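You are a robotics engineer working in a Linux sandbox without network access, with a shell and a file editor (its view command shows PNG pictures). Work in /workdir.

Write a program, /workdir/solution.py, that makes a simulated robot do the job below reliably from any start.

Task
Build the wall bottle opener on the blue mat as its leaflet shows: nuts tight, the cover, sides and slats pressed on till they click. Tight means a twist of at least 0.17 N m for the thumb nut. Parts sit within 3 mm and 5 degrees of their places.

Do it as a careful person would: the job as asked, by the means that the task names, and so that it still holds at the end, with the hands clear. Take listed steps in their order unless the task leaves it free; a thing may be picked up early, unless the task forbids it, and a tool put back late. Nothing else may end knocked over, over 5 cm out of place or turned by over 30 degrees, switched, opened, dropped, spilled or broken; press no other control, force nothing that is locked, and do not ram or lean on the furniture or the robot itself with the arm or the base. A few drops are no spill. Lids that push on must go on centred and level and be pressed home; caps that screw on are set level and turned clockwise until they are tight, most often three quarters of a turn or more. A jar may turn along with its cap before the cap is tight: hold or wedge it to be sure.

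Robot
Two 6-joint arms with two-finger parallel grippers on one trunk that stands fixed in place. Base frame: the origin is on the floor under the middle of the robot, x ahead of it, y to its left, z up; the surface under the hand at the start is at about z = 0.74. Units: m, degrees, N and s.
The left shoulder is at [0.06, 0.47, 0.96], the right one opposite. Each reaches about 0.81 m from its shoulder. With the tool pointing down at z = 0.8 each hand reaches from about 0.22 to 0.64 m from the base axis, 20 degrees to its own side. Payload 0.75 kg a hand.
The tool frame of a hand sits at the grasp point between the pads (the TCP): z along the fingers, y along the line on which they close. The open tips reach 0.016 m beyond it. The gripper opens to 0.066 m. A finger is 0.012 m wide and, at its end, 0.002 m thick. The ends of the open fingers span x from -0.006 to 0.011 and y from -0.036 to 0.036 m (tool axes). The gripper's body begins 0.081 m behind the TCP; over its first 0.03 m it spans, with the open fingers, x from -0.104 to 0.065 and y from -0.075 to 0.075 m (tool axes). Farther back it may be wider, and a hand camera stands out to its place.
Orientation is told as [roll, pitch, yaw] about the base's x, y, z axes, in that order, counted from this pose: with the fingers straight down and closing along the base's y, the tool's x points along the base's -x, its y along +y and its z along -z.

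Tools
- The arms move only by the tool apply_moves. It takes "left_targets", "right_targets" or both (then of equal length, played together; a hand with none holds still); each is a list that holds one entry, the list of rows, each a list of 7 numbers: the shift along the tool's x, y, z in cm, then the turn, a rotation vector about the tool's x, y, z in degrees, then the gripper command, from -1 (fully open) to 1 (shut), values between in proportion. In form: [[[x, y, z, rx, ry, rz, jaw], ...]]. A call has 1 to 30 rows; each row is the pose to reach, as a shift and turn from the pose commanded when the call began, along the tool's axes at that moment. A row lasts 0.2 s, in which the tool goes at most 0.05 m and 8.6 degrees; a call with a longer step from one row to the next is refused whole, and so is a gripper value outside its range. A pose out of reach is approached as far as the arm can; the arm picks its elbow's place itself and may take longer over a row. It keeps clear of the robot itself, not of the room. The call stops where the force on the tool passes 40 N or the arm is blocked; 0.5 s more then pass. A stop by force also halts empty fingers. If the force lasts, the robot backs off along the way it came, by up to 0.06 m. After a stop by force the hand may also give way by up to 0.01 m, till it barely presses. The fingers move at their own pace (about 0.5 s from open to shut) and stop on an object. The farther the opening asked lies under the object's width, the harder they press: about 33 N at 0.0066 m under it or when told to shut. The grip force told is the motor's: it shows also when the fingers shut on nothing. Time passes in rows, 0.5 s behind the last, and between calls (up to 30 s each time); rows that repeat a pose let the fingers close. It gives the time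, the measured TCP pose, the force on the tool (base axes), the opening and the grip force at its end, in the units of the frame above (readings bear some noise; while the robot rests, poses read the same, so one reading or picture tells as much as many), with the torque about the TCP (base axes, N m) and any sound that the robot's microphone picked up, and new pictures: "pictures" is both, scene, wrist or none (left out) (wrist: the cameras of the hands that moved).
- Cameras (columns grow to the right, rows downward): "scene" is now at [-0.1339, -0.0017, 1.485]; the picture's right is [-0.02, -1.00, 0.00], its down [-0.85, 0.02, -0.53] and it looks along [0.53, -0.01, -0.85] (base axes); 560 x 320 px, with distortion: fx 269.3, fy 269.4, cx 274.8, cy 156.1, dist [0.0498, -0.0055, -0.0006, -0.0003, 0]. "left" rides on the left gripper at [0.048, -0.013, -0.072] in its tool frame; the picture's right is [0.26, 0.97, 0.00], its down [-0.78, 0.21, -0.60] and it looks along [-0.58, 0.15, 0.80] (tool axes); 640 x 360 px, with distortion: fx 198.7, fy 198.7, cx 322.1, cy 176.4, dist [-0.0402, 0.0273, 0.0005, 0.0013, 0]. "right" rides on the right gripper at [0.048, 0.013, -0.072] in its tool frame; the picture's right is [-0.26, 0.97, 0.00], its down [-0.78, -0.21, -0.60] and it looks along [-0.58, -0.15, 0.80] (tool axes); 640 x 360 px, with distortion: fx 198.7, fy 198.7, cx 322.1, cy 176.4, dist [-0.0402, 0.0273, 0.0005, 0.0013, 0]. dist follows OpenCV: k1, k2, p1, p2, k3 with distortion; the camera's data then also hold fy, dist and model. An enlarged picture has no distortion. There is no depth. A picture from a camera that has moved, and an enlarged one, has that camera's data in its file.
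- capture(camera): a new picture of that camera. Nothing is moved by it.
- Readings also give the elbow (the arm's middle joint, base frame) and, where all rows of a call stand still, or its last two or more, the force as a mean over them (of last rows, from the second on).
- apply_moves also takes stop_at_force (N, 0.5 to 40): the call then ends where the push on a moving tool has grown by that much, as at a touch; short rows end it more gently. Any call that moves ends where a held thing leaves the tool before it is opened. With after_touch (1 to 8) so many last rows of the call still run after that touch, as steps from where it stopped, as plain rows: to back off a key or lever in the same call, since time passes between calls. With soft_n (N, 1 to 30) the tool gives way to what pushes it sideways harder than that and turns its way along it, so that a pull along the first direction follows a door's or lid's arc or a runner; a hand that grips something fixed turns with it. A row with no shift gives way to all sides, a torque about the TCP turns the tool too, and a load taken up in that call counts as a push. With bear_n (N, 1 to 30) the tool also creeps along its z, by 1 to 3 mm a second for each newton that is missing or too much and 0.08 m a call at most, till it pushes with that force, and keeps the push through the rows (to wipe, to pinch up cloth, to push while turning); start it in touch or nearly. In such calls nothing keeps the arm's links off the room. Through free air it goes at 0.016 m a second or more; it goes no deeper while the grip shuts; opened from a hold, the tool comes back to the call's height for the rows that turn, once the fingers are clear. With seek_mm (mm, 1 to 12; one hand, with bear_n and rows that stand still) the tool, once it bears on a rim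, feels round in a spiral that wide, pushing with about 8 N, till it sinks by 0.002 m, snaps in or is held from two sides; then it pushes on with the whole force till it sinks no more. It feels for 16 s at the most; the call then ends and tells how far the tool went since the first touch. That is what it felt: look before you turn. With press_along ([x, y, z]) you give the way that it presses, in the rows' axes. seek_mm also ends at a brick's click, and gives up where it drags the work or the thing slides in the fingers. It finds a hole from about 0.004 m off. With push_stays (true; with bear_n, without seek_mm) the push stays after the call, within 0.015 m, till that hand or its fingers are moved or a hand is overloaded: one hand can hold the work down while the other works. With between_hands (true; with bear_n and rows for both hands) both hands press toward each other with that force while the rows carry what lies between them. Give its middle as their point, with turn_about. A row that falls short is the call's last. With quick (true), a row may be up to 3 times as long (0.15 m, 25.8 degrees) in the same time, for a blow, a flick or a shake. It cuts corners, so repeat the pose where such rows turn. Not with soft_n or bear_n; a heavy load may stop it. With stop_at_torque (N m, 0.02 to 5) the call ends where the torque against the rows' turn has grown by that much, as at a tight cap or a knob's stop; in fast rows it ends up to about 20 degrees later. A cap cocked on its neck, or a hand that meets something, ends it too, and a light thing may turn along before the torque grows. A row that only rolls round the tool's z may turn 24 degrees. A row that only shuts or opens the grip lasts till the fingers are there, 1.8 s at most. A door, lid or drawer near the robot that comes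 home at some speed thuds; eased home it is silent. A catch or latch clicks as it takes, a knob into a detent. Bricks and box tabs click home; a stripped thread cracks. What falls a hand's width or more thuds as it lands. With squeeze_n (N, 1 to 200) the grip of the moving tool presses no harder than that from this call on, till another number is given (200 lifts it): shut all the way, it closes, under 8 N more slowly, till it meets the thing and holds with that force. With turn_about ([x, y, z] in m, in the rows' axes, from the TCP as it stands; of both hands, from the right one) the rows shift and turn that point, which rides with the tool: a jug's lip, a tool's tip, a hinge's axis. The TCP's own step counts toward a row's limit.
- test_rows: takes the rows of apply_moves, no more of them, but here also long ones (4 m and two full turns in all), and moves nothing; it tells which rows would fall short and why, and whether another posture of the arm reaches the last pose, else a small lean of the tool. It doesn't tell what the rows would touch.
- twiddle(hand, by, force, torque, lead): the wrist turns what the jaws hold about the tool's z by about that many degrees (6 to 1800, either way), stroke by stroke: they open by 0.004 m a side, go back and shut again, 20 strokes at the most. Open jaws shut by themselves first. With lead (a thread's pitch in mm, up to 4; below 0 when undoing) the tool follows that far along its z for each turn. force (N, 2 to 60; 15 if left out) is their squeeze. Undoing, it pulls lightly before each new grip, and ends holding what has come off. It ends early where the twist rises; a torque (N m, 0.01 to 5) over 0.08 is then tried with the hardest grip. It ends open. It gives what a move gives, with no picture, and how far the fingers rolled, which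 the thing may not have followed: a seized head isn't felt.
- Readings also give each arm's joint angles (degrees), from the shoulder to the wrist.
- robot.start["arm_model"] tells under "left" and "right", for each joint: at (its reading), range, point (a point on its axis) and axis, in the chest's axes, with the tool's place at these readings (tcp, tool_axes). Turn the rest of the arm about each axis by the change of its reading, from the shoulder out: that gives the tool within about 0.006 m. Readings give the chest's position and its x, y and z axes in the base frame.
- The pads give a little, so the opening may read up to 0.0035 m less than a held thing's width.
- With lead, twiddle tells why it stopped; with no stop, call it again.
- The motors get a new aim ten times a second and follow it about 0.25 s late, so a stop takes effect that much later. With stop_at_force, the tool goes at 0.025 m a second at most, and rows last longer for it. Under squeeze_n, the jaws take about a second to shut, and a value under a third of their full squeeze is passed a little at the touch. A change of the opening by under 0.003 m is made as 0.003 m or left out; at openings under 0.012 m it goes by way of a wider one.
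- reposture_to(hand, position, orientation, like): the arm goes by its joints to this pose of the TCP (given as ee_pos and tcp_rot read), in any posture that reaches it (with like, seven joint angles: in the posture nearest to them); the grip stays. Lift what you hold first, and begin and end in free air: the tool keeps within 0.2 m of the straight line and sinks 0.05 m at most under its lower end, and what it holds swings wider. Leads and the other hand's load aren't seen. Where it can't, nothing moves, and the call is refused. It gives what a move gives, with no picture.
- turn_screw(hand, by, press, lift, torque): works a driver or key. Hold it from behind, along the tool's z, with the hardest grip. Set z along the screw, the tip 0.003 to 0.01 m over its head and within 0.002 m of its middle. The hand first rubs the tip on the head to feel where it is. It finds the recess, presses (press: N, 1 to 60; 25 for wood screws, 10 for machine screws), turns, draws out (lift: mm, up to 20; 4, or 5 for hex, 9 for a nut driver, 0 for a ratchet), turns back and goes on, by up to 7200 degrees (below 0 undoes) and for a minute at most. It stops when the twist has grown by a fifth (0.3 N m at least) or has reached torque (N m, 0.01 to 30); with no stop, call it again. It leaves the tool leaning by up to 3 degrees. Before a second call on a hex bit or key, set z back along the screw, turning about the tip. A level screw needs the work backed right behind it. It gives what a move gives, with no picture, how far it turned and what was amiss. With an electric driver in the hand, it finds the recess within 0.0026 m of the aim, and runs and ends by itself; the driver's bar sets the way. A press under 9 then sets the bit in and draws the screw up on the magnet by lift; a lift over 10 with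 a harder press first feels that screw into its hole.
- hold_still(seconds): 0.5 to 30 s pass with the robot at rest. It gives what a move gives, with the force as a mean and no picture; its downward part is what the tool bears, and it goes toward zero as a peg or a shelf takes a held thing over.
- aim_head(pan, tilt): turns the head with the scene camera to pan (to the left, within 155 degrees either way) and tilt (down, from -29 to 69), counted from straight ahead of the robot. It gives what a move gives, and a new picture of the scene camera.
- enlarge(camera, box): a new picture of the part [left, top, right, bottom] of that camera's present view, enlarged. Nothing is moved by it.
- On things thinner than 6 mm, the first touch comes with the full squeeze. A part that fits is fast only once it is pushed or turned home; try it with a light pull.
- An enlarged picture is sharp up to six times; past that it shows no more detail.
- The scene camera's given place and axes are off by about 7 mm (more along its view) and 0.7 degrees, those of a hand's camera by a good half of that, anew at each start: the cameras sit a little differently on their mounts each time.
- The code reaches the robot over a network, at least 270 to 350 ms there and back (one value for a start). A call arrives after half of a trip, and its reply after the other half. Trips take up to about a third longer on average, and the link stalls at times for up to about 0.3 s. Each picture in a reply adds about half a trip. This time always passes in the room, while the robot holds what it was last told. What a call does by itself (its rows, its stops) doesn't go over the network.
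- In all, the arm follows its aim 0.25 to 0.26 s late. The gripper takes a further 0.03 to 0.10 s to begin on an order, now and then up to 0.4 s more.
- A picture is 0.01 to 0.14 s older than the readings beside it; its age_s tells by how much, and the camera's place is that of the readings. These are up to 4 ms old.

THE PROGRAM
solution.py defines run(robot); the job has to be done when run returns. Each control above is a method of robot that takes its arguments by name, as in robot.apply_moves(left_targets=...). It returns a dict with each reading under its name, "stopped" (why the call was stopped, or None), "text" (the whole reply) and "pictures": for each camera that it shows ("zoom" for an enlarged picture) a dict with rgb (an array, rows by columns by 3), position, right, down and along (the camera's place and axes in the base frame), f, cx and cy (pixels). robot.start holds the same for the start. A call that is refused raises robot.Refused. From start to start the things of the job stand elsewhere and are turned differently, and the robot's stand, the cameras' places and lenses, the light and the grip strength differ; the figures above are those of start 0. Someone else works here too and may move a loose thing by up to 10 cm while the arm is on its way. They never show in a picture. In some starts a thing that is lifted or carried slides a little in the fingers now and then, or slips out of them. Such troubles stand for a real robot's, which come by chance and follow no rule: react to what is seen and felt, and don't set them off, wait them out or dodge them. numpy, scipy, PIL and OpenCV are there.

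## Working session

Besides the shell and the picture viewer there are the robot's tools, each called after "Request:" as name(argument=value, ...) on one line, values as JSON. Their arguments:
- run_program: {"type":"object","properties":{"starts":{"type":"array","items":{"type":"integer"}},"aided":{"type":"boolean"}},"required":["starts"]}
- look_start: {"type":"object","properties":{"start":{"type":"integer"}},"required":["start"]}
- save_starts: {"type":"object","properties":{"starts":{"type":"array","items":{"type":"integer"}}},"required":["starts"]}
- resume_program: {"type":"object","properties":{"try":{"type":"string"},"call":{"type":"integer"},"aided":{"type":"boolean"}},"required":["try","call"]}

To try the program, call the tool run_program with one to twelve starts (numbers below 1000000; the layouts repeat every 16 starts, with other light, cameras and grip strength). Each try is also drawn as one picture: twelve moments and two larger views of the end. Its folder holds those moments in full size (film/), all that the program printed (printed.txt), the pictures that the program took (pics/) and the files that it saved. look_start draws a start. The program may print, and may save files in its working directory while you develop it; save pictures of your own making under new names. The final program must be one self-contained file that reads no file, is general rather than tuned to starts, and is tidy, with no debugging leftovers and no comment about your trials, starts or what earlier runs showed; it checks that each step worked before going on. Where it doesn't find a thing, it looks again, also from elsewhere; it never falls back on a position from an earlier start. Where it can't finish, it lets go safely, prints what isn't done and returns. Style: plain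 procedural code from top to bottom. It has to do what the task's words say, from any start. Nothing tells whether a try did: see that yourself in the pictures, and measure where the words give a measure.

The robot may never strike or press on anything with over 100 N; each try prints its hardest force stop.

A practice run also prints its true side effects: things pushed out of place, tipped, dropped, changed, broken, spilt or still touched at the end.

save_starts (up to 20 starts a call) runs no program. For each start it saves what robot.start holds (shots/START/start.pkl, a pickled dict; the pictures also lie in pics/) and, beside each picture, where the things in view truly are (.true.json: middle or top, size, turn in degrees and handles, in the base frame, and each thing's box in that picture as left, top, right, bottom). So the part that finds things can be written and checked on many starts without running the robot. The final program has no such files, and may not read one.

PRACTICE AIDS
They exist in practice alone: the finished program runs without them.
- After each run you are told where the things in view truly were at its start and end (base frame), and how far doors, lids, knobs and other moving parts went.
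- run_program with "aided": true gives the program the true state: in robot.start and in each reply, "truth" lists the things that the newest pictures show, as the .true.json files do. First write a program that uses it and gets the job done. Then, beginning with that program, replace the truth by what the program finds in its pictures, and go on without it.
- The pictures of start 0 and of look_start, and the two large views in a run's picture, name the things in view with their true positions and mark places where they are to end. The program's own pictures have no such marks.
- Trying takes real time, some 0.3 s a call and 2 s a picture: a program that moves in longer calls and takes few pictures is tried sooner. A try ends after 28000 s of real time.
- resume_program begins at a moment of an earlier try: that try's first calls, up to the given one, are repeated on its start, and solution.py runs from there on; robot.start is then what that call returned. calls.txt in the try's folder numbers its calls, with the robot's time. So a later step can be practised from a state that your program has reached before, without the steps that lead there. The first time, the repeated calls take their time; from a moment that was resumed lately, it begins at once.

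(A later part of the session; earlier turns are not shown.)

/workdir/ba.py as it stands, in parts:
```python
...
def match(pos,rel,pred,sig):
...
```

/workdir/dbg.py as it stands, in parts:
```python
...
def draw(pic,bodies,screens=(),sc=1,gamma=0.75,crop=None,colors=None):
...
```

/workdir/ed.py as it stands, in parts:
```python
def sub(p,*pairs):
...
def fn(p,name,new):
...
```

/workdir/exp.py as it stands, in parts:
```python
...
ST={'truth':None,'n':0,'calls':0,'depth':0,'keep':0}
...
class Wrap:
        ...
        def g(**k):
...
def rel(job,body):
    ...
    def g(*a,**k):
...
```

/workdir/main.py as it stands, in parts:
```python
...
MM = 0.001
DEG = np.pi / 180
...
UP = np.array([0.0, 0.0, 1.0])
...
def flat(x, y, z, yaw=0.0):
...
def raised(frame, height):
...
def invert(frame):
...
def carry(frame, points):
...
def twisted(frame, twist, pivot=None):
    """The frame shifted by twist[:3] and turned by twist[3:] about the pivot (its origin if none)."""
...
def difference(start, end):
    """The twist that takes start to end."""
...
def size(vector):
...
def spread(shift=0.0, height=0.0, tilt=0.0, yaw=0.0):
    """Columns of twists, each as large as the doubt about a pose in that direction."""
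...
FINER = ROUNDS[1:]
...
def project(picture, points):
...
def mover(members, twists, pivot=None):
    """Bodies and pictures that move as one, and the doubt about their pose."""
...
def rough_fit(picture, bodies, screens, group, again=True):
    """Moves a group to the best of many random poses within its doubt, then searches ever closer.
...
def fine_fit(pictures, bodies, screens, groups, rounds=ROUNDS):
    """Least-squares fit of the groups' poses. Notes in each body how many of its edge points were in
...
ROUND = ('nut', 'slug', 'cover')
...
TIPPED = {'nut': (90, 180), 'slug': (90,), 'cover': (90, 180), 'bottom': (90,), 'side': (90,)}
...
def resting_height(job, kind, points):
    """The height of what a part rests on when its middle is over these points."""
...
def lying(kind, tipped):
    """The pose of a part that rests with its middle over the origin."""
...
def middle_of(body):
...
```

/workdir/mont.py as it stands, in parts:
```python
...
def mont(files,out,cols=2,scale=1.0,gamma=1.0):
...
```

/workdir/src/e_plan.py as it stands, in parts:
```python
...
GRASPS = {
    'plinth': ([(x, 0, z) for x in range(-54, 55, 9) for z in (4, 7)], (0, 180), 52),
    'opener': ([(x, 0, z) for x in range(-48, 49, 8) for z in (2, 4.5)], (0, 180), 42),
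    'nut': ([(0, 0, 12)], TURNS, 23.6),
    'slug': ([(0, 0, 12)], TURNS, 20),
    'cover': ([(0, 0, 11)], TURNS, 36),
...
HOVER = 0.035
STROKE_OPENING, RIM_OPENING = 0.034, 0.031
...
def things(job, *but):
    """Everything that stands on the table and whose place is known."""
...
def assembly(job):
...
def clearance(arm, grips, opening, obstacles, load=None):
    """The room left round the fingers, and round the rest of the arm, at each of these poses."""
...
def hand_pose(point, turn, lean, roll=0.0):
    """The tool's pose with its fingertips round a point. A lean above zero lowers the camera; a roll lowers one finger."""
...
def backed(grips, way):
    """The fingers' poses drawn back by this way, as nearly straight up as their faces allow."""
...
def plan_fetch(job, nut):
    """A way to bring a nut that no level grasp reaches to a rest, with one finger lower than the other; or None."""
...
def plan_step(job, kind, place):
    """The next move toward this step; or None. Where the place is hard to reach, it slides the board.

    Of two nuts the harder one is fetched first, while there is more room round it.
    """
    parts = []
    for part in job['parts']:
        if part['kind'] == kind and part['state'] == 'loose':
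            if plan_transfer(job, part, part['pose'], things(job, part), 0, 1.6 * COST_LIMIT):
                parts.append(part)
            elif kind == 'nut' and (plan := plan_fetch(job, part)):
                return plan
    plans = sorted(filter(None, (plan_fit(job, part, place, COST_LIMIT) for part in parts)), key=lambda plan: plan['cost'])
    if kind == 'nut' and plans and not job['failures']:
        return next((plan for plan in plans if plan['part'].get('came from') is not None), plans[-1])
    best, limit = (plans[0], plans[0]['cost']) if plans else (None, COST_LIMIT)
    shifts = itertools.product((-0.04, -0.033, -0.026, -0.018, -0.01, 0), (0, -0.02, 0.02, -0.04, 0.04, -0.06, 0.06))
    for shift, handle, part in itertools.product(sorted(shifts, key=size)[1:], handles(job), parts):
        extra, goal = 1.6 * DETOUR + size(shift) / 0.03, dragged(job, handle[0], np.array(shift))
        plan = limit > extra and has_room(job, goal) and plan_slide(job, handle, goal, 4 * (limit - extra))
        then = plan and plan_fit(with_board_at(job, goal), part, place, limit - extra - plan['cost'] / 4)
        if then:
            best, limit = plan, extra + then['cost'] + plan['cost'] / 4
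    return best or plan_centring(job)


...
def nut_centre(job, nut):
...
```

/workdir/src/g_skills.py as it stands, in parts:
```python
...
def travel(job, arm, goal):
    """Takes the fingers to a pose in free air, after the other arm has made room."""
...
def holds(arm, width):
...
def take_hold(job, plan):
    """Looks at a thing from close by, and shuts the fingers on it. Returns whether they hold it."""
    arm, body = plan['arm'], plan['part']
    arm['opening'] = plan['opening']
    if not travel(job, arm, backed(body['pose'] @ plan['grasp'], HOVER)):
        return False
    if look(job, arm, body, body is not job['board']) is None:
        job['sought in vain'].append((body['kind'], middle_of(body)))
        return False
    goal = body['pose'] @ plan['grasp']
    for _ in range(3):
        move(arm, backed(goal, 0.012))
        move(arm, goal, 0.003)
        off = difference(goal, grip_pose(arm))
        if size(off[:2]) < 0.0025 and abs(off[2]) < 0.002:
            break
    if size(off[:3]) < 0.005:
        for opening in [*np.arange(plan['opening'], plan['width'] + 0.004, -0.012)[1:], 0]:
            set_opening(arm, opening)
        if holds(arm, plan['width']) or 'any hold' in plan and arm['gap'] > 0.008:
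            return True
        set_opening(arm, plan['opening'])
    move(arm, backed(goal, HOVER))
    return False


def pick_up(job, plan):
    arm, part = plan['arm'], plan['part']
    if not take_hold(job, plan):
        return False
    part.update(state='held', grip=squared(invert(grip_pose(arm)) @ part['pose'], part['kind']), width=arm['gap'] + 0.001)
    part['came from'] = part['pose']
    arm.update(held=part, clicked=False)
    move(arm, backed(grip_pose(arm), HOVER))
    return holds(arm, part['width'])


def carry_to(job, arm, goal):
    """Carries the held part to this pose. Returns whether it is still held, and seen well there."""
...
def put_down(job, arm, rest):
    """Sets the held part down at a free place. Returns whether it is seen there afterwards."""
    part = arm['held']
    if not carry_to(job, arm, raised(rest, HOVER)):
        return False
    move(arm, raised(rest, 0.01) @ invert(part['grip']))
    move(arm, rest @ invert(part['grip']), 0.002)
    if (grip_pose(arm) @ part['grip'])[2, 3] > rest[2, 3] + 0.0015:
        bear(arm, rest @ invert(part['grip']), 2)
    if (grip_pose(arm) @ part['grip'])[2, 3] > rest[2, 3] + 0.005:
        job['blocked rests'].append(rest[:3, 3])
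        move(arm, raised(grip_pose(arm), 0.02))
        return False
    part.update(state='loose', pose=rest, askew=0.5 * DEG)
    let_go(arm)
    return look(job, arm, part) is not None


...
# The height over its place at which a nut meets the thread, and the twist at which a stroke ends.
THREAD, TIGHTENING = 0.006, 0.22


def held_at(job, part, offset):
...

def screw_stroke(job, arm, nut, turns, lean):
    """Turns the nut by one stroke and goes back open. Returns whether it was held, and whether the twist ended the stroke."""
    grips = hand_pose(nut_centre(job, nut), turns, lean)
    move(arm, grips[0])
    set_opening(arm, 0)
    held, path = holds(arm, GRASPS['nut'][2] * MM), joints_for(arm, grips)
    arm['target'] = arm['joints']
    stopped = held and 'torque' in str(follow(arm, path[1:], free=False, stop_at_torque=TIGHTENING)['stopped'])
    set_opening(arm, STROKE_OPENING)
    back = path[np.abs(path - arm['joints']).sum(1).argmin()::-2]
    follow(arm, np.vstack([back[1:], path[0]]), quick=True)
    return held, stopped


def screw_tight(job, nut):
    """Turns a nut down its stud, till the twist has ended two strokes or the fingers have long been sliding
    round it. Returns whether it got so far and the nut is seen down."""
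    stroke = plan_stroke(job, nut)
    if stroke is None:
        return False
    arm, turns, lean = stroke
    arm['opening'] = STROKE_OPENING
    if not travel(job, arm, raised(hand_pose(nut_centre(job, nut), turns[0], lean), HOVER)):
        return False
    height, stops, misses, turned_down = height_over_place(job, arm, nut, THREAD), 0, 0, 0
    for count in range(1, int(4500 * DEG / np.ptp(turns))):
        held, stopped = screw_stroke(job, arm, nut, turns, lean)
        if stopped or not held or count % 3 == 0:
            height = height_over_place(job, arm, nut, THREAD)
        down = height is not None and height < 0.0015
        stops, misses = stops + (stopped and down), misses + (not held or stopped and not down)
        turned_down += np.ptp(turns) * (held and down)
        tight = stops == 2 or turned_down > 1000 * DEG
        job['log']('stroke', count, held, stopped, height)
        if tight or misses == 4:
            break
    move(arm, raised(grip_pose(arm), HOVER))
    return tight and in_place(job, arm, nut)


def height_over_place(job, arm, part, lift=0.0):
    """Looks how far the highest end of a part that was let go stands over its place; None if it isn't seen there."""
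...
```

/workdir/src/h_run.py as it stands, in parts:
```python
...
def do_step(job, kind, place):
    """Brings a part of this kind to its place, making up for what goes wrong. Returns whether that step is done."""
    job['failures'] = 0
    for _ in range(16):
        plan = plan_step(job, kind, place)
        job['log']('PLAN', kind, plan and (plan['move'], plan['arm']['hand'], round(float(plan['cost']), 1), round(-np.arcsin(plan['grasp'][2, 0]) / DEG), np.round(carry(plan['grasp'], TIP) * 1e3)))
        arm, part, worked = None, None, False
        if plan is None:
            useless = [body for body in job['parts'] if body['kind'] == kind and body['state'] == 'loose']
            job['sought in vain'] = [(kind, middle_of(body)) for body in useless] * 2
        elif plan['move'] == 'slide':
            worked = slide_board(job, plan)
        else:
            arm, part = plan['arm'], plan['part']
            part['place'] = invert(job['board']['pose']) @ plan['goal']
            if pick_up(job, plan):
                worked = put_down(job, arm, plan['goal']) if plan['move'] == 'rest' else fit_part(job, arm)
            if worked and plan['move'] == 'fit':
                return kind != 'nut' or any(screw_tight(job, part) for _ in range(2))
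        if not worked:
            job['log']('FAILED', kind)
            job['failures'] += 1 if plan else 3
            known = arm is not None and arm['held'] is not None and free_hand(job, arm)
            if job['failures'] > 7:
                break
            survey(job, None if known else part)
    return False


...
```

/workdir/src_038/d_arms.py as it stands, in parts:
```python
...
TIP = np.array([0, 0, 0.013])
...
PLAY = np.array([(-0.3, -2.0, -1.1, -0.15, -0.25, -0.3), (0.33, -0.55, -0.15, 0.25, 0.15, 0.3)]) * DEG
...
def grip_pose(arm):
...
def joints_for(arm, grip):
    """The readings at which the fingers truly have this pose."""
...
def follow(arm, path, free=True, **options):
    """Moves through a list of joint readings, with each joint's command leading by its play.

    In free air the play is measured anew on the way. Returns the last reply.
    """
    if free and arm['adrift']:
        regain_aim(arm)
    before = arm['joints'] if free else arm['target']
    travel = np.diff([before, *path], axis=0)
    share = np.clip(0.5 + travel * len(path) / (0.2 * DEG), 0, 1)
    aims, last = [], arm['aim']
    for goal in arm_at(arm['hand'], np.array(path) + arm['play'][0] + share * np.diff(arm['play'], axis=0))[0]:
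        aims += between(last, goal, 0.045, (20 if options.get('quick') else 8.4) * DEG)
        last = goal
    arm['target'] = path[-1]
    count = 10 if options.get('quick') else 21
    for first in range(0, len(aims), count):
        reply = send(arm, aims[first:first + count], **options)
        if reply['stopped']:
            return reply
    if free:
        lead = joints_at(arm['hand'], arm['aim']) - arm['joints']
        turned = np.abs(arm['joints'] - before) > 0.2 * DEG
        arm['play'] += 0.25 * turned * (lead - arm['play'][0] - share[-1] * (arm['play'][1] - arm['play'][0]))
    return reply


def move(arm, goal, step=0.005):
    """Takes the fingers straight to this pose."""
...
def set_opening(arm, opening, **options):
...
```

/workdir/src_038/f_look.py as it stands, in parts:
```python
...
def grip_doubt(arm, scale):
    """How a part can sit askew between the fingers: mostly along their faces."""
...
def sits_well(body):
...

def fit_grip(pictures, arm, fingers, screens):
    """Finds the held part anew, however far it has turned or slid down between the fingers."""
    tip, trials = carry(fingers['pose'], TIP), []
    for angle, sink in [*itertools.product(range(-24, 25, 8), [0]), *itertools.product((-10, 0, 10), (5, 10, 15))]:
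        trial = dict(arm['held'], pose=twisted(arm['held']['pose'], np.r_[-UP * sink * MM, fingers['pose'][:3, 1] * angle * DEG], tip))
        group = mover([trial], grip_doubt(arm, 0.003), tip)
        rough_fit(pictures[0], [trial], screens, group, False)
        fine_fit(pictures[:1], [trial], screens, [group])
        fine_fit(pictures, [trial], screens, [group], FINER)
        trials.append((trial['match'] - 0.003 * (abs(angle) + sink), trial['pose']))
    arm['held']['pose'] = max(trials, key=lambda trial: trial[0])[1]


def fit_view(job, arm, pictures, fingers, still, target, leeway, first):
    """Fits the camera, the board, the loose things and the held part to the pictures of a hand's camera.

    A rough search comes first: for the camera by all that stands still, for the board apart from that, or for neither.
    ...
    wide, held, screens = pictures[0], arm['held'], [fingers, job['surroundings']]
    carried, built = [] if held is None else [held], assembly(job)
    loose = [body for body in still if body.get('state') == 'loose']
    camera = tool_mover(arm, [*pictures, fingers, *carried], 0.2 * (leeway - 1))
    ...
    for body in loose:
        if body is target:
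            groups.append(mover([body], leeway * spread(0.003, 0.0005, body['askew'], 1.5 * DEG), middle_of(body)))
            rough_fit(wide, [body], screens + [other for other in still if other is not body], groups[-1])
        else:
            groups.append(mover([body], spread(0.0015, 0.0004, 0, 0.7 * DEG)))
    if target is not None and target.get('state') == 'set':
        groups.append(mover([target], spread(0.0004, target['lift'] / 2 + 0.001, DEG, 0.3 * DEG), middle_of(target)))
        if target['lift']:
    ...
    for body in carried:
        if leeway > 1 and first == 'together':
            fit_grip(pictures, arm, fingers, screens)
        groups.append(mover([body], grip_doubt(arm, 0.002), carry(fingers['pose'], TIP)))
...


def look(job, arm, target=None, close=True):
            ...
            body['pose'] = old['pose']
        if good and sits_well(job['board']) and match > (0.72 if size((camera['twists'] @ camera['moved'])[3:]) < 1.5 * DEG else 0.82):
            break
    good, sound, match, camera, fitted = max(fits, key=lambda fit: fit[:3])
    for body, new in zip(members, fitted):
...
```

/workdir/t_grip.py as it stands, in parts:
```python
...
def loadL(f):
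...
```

```bash
cd /workdir && export PYTHONPATH=.:$PYTHONPATH OMP_NUM_THREADS=1 && cat > /tmp/e.py <<'E'
from ed import *
fn('f_look.py','fit_grip','''
def fit_afresh(pictures, body, screens, starts, twists, pivot):
    """Moves a body to the best of its fits from several starts, each a pose and a deduction from its match."""
    trials = []
    for frame, deduction in starts:
        trial = dict(body, pose=frame)
        group = mover([trial], twists, pivot)
        rough_fit(pictures[0], [trial], screens, group, False)
        fine_fit(pictures[:1], [trial], screens, [group])
        fine_fit(pictures, [trial], screens, [group], FINER)
        trials.append((trial['match'] - deduction, trial['pose']))
    body['pose'] = max(trials, key=lambda trial: trial[0])[1]


def fit_grip(pictures, arm, fingers, screens):
    """Finds the held part anew, however it has turned or slid between the fingers."""
    part, tip, closing = arm['held'], carry(fingers['pose'], TIP), fingers['pose'][:3, 1]
    sideways = np.cross(closing, UP)
    twists = [np.r_[0, 0, 0, closing * angle] for angle in range(-24, 25, 8)]
    twists += [np.r_[-UP * sink, closing * angle] for angle in (-10, 0, 10) for sink in (5, 10, 15)]
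    twists += [np.r_[sideways * slide, 0, 0, 0] for slide in (-12, -6, 6, 12)]
    twists += [np.r_[0, 0, 0, sideways * angle] for angle in (-26, -13, 13, 26) if part['kind'] in ROUND]
    starts = [(twisted(part['pose'], twist * np.repeat((MM, DEG), 3), tip), 0.003 * size(twist)) for twist in twists]
    fit_afresh(pictures, part, screens, starts, grip_doubt(arm, 0.003), tip)


def fit_fallen(job, pictures, part, screens):
    """Finds a round part anew near its place, whichever way up it lies."""
    middle = middle_of(part)
    spot = (*middle[:2], resting_height(job, part['kind'], middle[None])[0])
    starts = [(flat(*spot, yaw * DEG) @ lying(part['kind'], tipped), 0.06)
              for tipped in (0, *TIPPED[part['kind']]) for yaw in (range(0, 360, 20) if tipped == 90 else [0])]
    fit_afresh(pictures, part, screens, [(part['pose'], 0), *starts], spread(0.005, 0.002, 2 * DEG, 8 * DEG), middle)
''')
sub('f_look.py',("""        if body is target:
            groups.append(mover([body], leeway * spread(0.003, 0.0005, body['askew'], 1.5 * DEG), middle_of(body)))
            rough_fit(wide, [body], screens + [other for other in still if other is not body], groups[-1])
""","""        if body is target:
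            others = screens + [other for other in still if other is not body]
            if afresh and body['kind'] in ROUND:
                fit_fallen(job, pictures, body, others)
            groups.append(mover([body], leeway * spread(0.003, 0.0005, body['askew'], 1.5 * DEG), middle_of(body)))
            rough_fit(wide, [body], others, groups[-1])
"""),("        if leeway > 1 and first == 'together':\n            fit_grip","        if afresh:\n            fit_grip"),
("""    carried, built = [] if held is None else [held], assembly(job)
""","""    carried, built, afresh = [] if held is None else [held], assembly(job), leeway > 1 and first == 'together'
"""),
("""        if good and sits_well(job['board']) and match > (0.72 if size((camera['twists'] @ camera['moved'])[3:]) < 1.5 * DEG else 0.82):
            break
""","""        enough = 0.72 if size((camera['twists'] @ camera['moved'])[3:]) < 1.5 * DEG else 0.82
        if good and sits_well(job['board']) and match > enough and all(body['match'] > 0.7 for body in wanted):
            break
"""))
sub('d_arms.py',("""        arm['play'] += 0.25 * turned * (lead - arm['play'][0] - share[-1] * (arm['play'][1] - arm['play'][0]))
""","""        excess = lead - arm['play'][0] - share[-1] * (arm['play'][1] - arm['play'][0])
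        arm['play'] = np.clip(arm['play'] + 0.25 * turned * excess, PLAY - 0.6 * DEG, PLAY + 0.6 * DEG)
"""))
sub('g_skills.py',("""    arm['opening'] = plan['opening']
    if not travel(job, arm, backed(body['pose'] @ plan['grasp'], HOVER)):
        return False
""","""    arm['opening'], expected = plan['opening'], body['pose']
    if not travel(job, arm, backed(body['pose'] @ plan['grasp'], HOVER)):
        return False
"""),("""    goal = body['pose'] @ plan['grasp']
    for _ in range(3):
""","""    if size(difference(expected, body['pose'])[3:]) > 15 * DEG:
        plan['outdated'] = True
        return False
    goal = body['pose'] @ plan['grasp']
    for _ in range(3):
"""),
("    part['came from'] = part['pose']\n","    part['came from'] = plan['goal'] if 'any hold' in plan else part['pose']\n"),
("""    if not carry_to(job, arm, raised(rest, HOVER)):
        return False
    move(arm, raised(rest, 0.01) @ invert(part['grip']))
""","""    if not carry_to(job, arm, raised(rest, HOVER)):
        return False
    if clearance(arm, (rest @ invert(part['grip']))[None], part['width'], things(job))[1][0] < 0:
        return False
    move(arm, raised(rest, 0.01) @ invert(part['grip']))
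"""))
fn('g_skills.py','screw_stroke','''
def screw_stroke(arm, grips):
    """Turns a nut through these poses of the fingers, and goes back open; over the nut if they have lost it.

    Returns whether it was held, and whether the twist ended the stroke.
    """
    width, path = GRASPS['nut'][2] * MM, joints_for(arm, grips)
    if size(difference(grip_pose(arm), grips[0])[:2]) > 0.004:
        move(arm, raised(grip_pose(arm), max(0, grips[0][2, 3] + CLEAR_OF_NUT - grip_pose(arm)[2, 3])))
        move(arm, raised(grips[0], CLEAR_OF_NUT))
    move(arm, grips[0])
    set_opening(arm, 0)
    arm['target'] = arm['joints']
    stopped = holds(arm, width) and 'torque' in str(follow(arm, path[1:], free=False, stop_at_torque=TIGHTENING)['stopped'])
    held = holds(arm, width)
    set_opening(arm, STROKE_OPENING)
    if not held:
        move(arm, raised(grip_pose(arm), CLEAR_OF_NUT))
        path = joints_for(arm, raised(grips, CLEAR_OF_NUT))
    back = path[np.abs(path - arm['joints']).sum(1).argmin()::-2]
    follow(arm, np.vstack([back[1:], path[0]]), quick=True)
    return held, stopped and held
''')
sub('g_skills.py',("THREAD, TIGHTENING = 0.006, 0.22\n","THREAD, TIGHTENING = 0.006, 0.22\nCLEAR_OF_NUT = 0.022\n"),
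("""        held, stopped = screw_stroke(job, arm, nut, turns, lean)
""","""        centre = nut_centre(job, nut) - UP * (0.0015 if down else 0)
        held, stopped = screw_stroke(arm, hand_pose(centre, turns, lean))
"""),
("""    height, stops, misses, turned_down = height_over_place(job, arm, nut, THREAD), 0, 0, 0
""","""    height, down, stops, misses, turned_down = height_over_place(job, arm, nut, THREAD), False, 0, 0, 0
"""))
sub('h_run.py',("""            if worked and plan['move'] == 'fit':
                return kind != 'nut' or any(screw_tight(job, part) for _ in range(2))
        if not worked:
""","""            if worked and plan['move'] == 'fit':
                return kind != 'nut' or any(screw_tight(job, part) for _ in range(2))
            worked |= 'outdated' in plan
        if not worked:
"""))
sub('e_plan.py',("""            elif kind == 'nut' and (plan := plan_fetch(job, part)):""","""            elif kind == 'nut' and part['pose'][2, 2] > 0.9 and (plan := plan_fetch(job, part)):"""))
E
python3 /tmp/e.py && python3 build.py; cat t_grip.py t_pl2.py; ls runs/038_start62/*.pkl | grep -v /L
```

```text
from exp import *
def loadL(f):
    d=pickle.load(open(f,'rb'))
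    pics=[dict(p,image=cv2.imdecode(p['image'],1).astype(np.float32)) for p in d['pics']]
    bodies=[dict(b,shape=SHAPES[b['kind']]) for b in d['bodies']]
    fing={'kind':'fingers','shape':finger_shape(d['fingers'][1]),'pose':d['fingers'][0]}
    return d,pics,bodies,fing
if __name__=='__main__':
  out=[]
  for n in (21,22,23,24):
    d,pics,bodies,fing=loadL('runs/032_start42/L%03d.pkl'%n)
    held=[b for b in bodies if b['state']=='held'][0]
    main.grip_pose=lambda a:fing['pose']
    arm={'held':held};p0=held['pose']
    t=time.time();fit_grip(pics,arm,fing,[fing]);fine_fit(pics,[held],[fing],[mover([held],grip_doubt(arm,.002))],FINER)
    print(n,difference(p0,held['pose'])*U,held['match'],time.time()-t)
    out.append(cv2.resize(draw(pics[1],[held],[fing]),(640,360)))
  cv2.imwrite('v/x.png',np.vstack([np.hstack(out[:2]),np.hstack(out[2:])]))
from lay import *
import main,sys,time
class R: start=pickle.load(open('shots/0/start.pkl','rb'))
def mk(s):
    B=layout(s);board=[b for b in B if b['kind']=='board'][0];c=[b for b in B if b['kind']=='bottom'][0]['pose']
    M=flat(c[0,3]+.122,c[1,3],TABLE)
    if sum(b['kind']=='nut' for b in B)<2:B.append({'kind':'nut','shape':SHAPES['nut'],'pose':flat(.501,.043,TABLE)})
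    return dict(make_job(R),board=board,bench={'kind':'bench','shape':SHAPES['bench'],'pose':M},surroundings={'kind':'s','shape':SURROUNDINGS,'pose':M},parts=[dict(b,state='loose') for b in B if b is not board])
def slide(job,pl):
    job.update(with_board_at(job,pl['goal']));d=invert(job['bench']['pose'])@pl['goal']
    return '[%s%s%.0f>%.0f,%.0f,%.0f]'%(pl['arm']['hand'][0],{56:'S',80:'B',520:'P'}[round(pl['width']*1e4)],pl['cost'],*d[:2,3]*1e3,(yaw_of(d)/DEG+180)%180-90)
def centre(job):
    o=''
    for i in range(4):
        pl=plan_centring(job)
        if pl is None:break
        o+=slide(job,pl)
    return o
def through(job):
    out=[];S=list(STEPS)
    if job['board']['pose'][0,1]<0:S[7],S[8]=S[8],S[7]
    for n,(k,place) in enumerate(S):
        o=centre(job) if n==8 else ''
        for i in range(5):
            pl=plan_step(job,k,place)
            if pl is None:o+='---';p=[p for p in job['parts'] if p['kind']==k and p['state']=='loose'][0];p.update(pose=job['board']['pose']@place,state='set',place=place);break
            if pl['move']=='slide':o+=slide(job,pl);continue
            p=pl['part'];p['pose']=pl['goal']
            if pl['move']=='rest':o+='R';continue
            p.update(state='set',place=place);o+='%s%.0f'%(pl['arm']['hand'][0],pl['cost'])
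            if k=='nut':a=plan_stroke(job,p);o+='~-' if a is None else '~%d'%((len(a[1])-1)//4)
            break
        out.append(o)
    return ' '.join(out)+centre(job)
if __name__=='__main__':
  for s in map(int,sys.argv[1:]):
    t=time.time();print(s,through(mk(s)),'%.0fs'%(time.time()-t),flush=True)
runs/038_start62/moves.pkl
runs/038_start62/s0_36.pkl
runs/038_start62/s1_67.pkl
runs/038_start62/s2_92.pkl
runs/038_start62/s3_287.pkl
```

```bash
cd /workdir && export PYTHONPATH=.:$PYTHONPATH OMP_NUM_THREADS=1 && cat > t_grip4.py <<'E'
from t_grip import *
import glob
def setup(f):
    d,pics,bodies,fing=loadL(f);g=lambda k:[b for b in bodies if b['kind']==k][0]
    job={'bench':g('bench'),'board':g('board')};return d,pics,bodies,fing,job
def tilt(b):return np.degrees(np.arccos(np.clip(b['pose'][2,2],-1,1)))
def truth(d,job,b):
    ST['truth']=d['truth'];return rel(job,b)
def held(f):
    d,pics,bodies,fing,job=setup(f);h=[b for b in bodies if b['state']=='held'][0];main.grip_pose=lambda a:fing['pose'];arm={'held':h}
    t=time.time();fit_grip(pics,arm,fing,[fing]);fine_fit(pics,[h],[fing],[mover([h],grip_doubt(arm,.002))],FINER)
    print(f[5:],h['kind'],'%.2f'%h['match'],truth(d,job,h),'%.1fs'%(time.time()-t),flush=True)
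def fallen(f,quiet=False):
    d,pics,bodies,fing,job=setup(f)
    if not d['target']:return
    h=bodies[d['target'][0]]
    if h['kind'] not in ROUND or h['state']!='loose':return
    sc=[fing]+[b for b in bodies if b is not h];t=time.time();t0=tilt(h);fit_fallen(job,pics,h,sc);fine_fit(pics,[h],sc,[mover([h],spread(.002,.001,DEG,DEG))],FINER)
    if not quiet or abs(tilt(h)-t0)>10:print(f[5:],h['kind'],'%.2f'%h['match'],truth(d,job,h),'%.1fs'%(time.time()-t),flush=True)
    return 1
if __name__=='__main__':
  L=lambda r,n:'runs/%s/L%03d.pkl'%(r,n)
  if sys.argv[1]=='0':
    for n in (102,103,105,107,112,113):held(L('038_start60',n))
    for n in (20,22,25,27):held(L('038_start52',n))
    held(L('038_start62',18));held(L('038_start76',66));held(L('038_start76',73))
    for n in (22,23,39,40,41):fallen(L('038_start62',n))
    for n in (62,63):fallen(L('038_start76',n))
  else:
    print(sum(fallen(f,True) or 0 for f in sorted(glob.glob('runs/038_start[45]*/L*.pkl'))),'checked')
E
(timeout 500 python3 t_grip4.py 0 > /tmp/f0.txt 2>&1 & timeout 500 python3 t_grip4.py 1 > /tmp/f1.txt 2>&1; wait); cat /tmp/f0.txt /tmp/f1.txt;  python3 mont.py v/a.png 1 1 1 runs/038_start76/L062.jpg runs/038_start76/L066.jpg runs/038_start76/L073.jpg runs/038_start60/L105.jpg
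```

```text
038_start60/L102.pkl slat 0.90 true [79. -0. 94.] err [-0.  -0.3  0.1] tilt 2/2 0.6s
038_start60/L103.pkl slat 0.87 true [80.  4. 78.] err [-0.2 -0.4  0.4] tilt 3/2 0.6s
038_start60/L105.pkl slat 0.87 true [80.  6. 79.] err [-0.7 -0.2  0.2] tilt 2/2 0.5s
038_start60/L107.pkl slat 0.89 true [79. 10. 82.] err [-0.5 -0.5  0.6] tilt 3/3 0.5s
038_start60/L112.pkl slat 0.88 true [80.  2. 80.] err [-0.5 -0.3  1. ] tilt 1/1 0.6s
038_start60/L113.pkl slat 0.88 true [79.  5. 93.] err [-0.4  0.5  0.6] tilt 1/1 0.6s
038_start52/L020.pkl nut 0.79 true [-88. -97.  56.] err [ 0.8 -0.5 -0.6] tilt 13/12 0.4s
038_start52/L022.pkl nut 0.51 true [-199.  106.   46.] err [  1.4  -1.6 -11.3] tilt 20/11 0.4s
038_start52/L025.pkl nut 0.80 true [-89. -98.  54.] err [ 1.5 -0.7 -0.8] tilt 12/12 0.4s
038_start52/L027.pkl nut 0.78 true [-88. -98.  51.] err [ 1.  -0.1 -1.2] tilt 12/12 0.4s
038_start62/L018.pkl nut 0.40 true [-144. -125.   52.] err [ 2.8  0.1 -5.6] tilt 12/65 0.4s
038_start76/L066.pkl slug 0.40 true [17. -0. 41.] err [0.1 0.5 1.5] tilt 1/0 0.4s
038_start76/L073.pkl cover 0.31 true [19. -1. 44.] err [-1.4  2.9  3. ] tilt 0/1 0.5s
038_start62/L022.pkl nut 0.76 true [-145. -117.   14.] err [ 0.7 -1.2  1. ] tilt 90/90 0.7s
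038_start62/L023.pkl nut 0.76 true [-145. -117.   14.] err [ 0.8 -1.   2. ] tilt 90/90 0.6s
038_start62/L039.pkl nut 0.75 true [-144. -123.   14.] err [-1.2  0.3  0.6] tilt 90/90 0.6s
038_start62/L040.pkl nut 0.77 true [-144. -123.   14.] err [-1.1  0.4  0.4] tilt 90/90 0.7s
038_start49/L049.pkl cover 0.80 true [237.  -6.  11.] err [-0.3  0.9 -1.7] tilt 180/0 0.8s
038_start49/L051.pkl cover 0.77 true [ 220. -244.   11.] err [-0.8 -1.3 -1.3] tilt 179/0 0.9s
038_start49/L052.pkl cover 0.81 true [ 220. -244.   11.] err [ 0.1 -0.7 -1.3] tilt 180/0 0.8s
038_start51/L049.pkl cover 0.71 true [248. -49.  11.] err [ 0.4  1.6 -1.6] tilt 179/0 0.8s
038_start52/L064.pkl slug 0.46 true [ 238. -145.    8.] err [-13.    3.1   3. ] tilt 91/0 0.6s
038_start52/L069.pkl cover 0.69 true [253.  -6.  11.] err [ 0.6  1.9 -1.6] tilt 179/0 0.9s
038_start56/L057.pkl cover 0.70 true [298.  45.  11.] err [ 0.2  1.7 -1.6] tilt 179/0 0.8s
038_start56/L060.pkl cover 0.83 true [ 319. -112.   11.] err [ 0.7  2.6 -1.2] tilt 180/0 0.8s
038_start59/L051.pkl cover 0.83 true [252.   7.  11.] err [ 0.2 -2.4 -1.2] tilt 179/0 0.8s
038_start59/L054.pkl cover 0.84 true [ 230. -231.   11.] err [-0.9 -3.1 -1.8] tilt 180/0 0.8s
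45 checked
```

View /workdir/v/a.png

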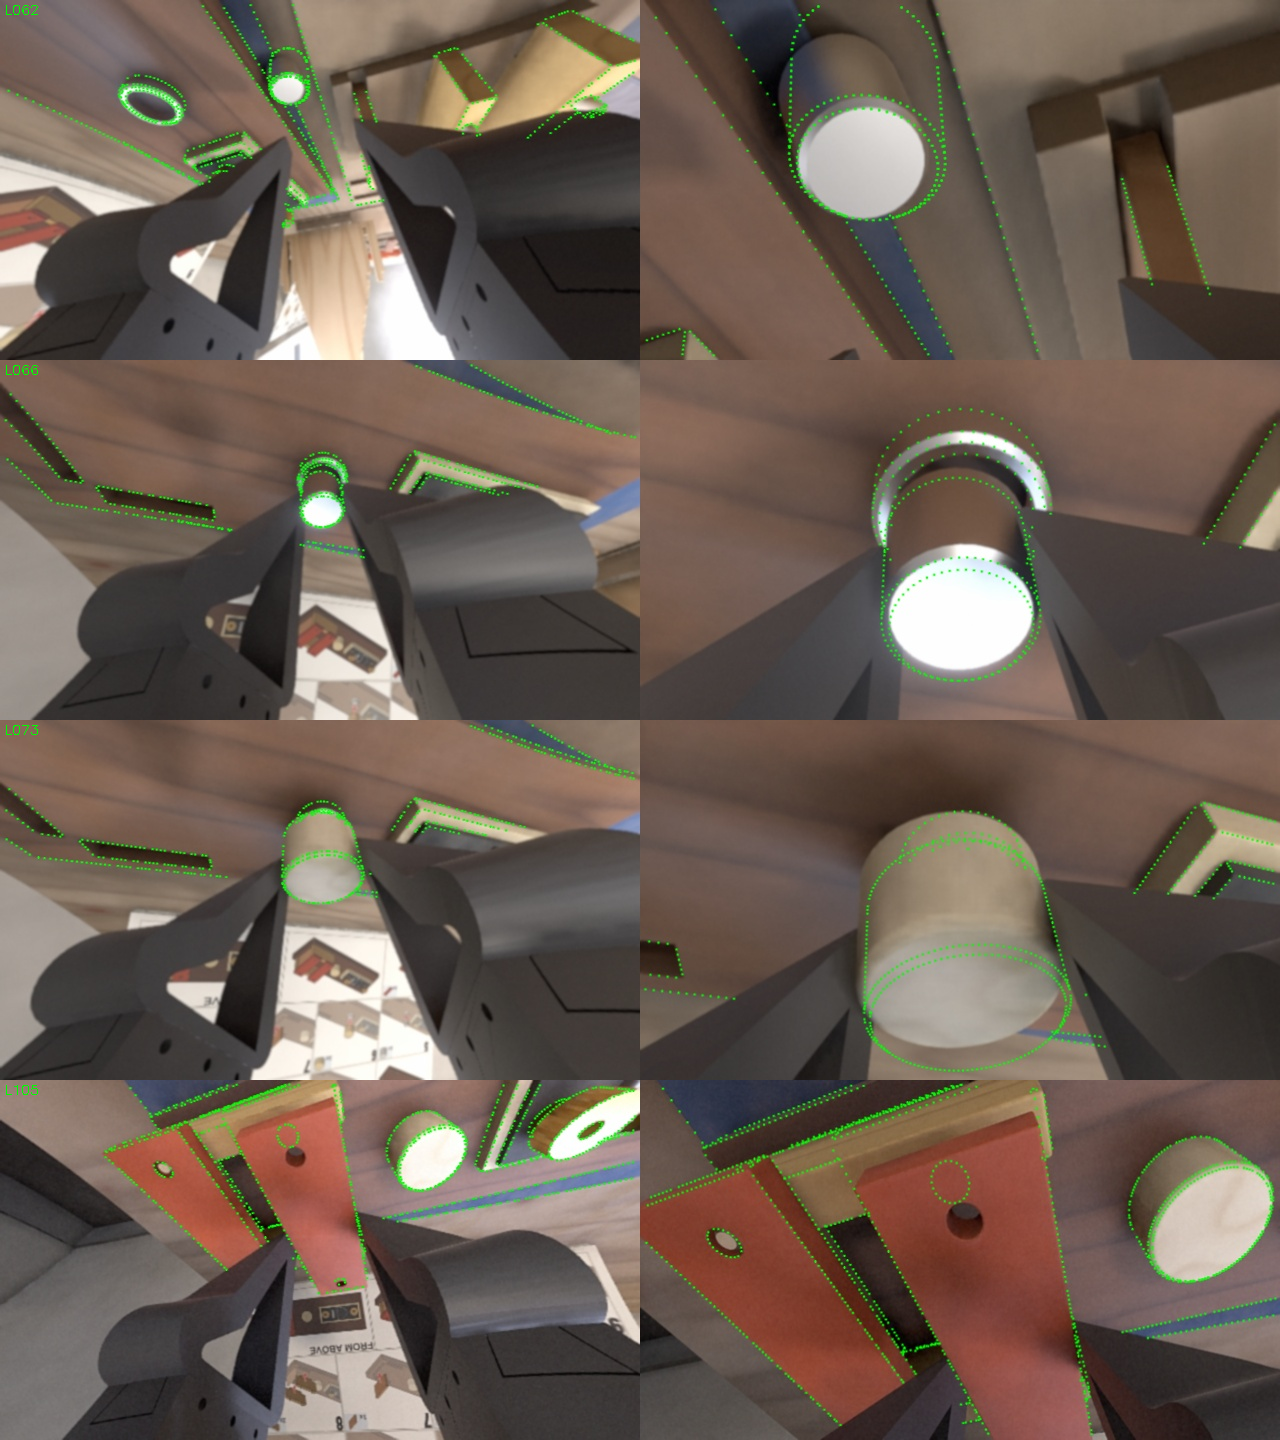

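```bash
cd /workdir && awk '/^ *#6[5-9][0-9] |^ *#70[0-9] /' runs/038_start76/log.txt | cut -c1-170; export PYTHONPATH=.:$PYTHONPATH OMP_NUM_THREADS=1; python3 - <<'E'
from t_grip4 import *
ims=[]
for n in 66,73:
    d,pics,bodies,fing,job=setup('runs/038_start76/L%03d.pkl'%n);h=[b for b in bodies if b['state']=='held'][0]
    for p in pics:
        t=dict(h);g=mover([t],spread(.004,.004,2*DEG,0));rough_fit(p,[t],[fing],g);fine_fit([p],[t],[fing],[g]);print(n,t['match'],t['seen'],truth(d,job,t))
        c=project(p,middle_of(h))[0];sc=4 if p is pics[0] else 1;im=draw(p,[t],[fing],sc);c=(c*sc).astype(int);ims.append(im[max(0,c[1]-170):c[1]+170,c[0]-240:c[0]+240])
mont(ims,'v/a.png',2) if 0 else None
from mont import mont
mont(ims,'v/a.png',2)
E
```

```text
 #652 L64 ok x5 m0.66 brd 0.71/381 cam 1.5/0.2 slug 0.78/235 true [ -9. -69.  10.] err [ 0.1 -0.2  0.5] tilt 12/12
#661 L65 ok x5 m0.71 brd 0.75/471 cam 1.0/0.2 slug 0.73/270 true [18.  1. 58.] err [-0.1  0.   0.6] tilt 0/0 at [-0.4 -2.1 28.6 -0.2  0.2 -0.1]
#662 lower_onto
 #665 L66 BAD x5 m0.61 brd 0.72/392 cam 0.1/0.1 slug 0.39/270 true [17. -0. 41.] err [ 0.1  0.1 -0.3] tilt 0/0 at [-0.8 -1.  10.8 -0.4  0.4  0.1]
#665 lower_onto FALSE
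#670 L67 ok x5 m0.71 brd 0.75/464 cam 0.2/0.1 slug 0.72/270 true [15. -0. 54.] err [ 0.6 -0.2  0.5] tilt 0/0 at [-0.   0.5 24.5  0.1  0.1 -0.1]
#671 lower_onto
 #674 L68 ok x5 m0.70 brd 0.72/401 cam 0.1/0.0 slug 0.74/270 true [17. -1. 43.] err [ 0.1 -0.  -0.2] tilt 0/1 at [-1.7 -0.3 12.8  0.   0.5 -0. ]
 #676   bear 4 [-0.4 -0.1  5.2 -0.   0.1 -0. ] [2.8, 1.4, 3.3]
 #677   bear 2.5 [-0.6  0.1  4.2  0.2  0.1 -0.1] [-8.3, -6.2, 2.2]
 #679 L69 ok x5 m0.69 brd 0.71/388 cam 0.1/0.0 slug 0.72/224 true [15.  1. 34.] err [ 0.4 -0.4  0.4] tilt 0/0 at [ 0.8  0.1  4.4 -0.1 -0.4 -0.2]
#679 push_down
#684 L70 ok x5 m0.70 brd 0.75/428 cam 0.5/0.0 slug 0.80/196 true [15.  1. 30.] err [ 1.  -0.8  0.5] tilt 1/0
#684 over place [0.3  0.07 0.65] [ 0.02 -0.17  0.29]
#684 PLAN cover ('fit', 'right', 0.5, 20, array([ 0., -0., 11.]))
#684 take_hold
 #687 L71 ok x5 m0.65 brd 0.64/246 cam 2.5/0.1 cover 0.67/444 true [183. -46.  11.] err [ 0.4 -1.1 -0.5] tilt 0/0
#695 L72 ok x5 m0.64 brd 0.70/445 cam 0.4/0.1 cover 0.57/408 true [18. -2. 64.] err [ 0.5 -0.3 -0.4] tilt 1/1 at [ 0.7 -3.5 30.6 -0.4  0.5 -0.2]
#696 lower_onto
 #699 L73 BAD x5 m0.52 brd 0.64/334 cam 0.3/0.1 cover 0.31/403 true [19. -1. 44.] err [ 0.3  0.6 -1. ] tilt 0/1 at [ 2.5 -2.6 10.2 -0.5 -0.  -0. ]
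#699 lower_onto FALSE
#704 L74 ok x5 m0.64 brd 0.69/446 cam 0.2/0.1 cover 0.57/407 true [17. -1. 62.] err [ 0.2  0.6 -0.6] tilt 1/0 at [ 0.7 -1.3 28.4 -0.9  0.  -0. ]
#705 lower_onto
 #708 L75 ok x5 m0.67 brd 0.72/331 cam 0.1/0.1 cover 0.63/407 true [17. -0. 48.] err [ 0.5  0.1 -0.4] tilt 0/0 at [ 1.3 -0.8 14.6  0.3 -0.   0. ]
66 0.6761403108280188 84 true [17. -0. 41.] err [0.3 0.2 1.7] tilt 0/0
66 0.7931871497479938 187 true [17. -0. 41.] err [ 0.1 -0.  -0.2] tilt 0/0
73 0.5734534573217269 129 true [19. -1. 44.] err [-1.5  3.   3. ] tilt 1/1
73 0.6461192870282878 278 true [19. -1. 44.] err [ 0.4  0.4 -0.8] tilt 0/1
```

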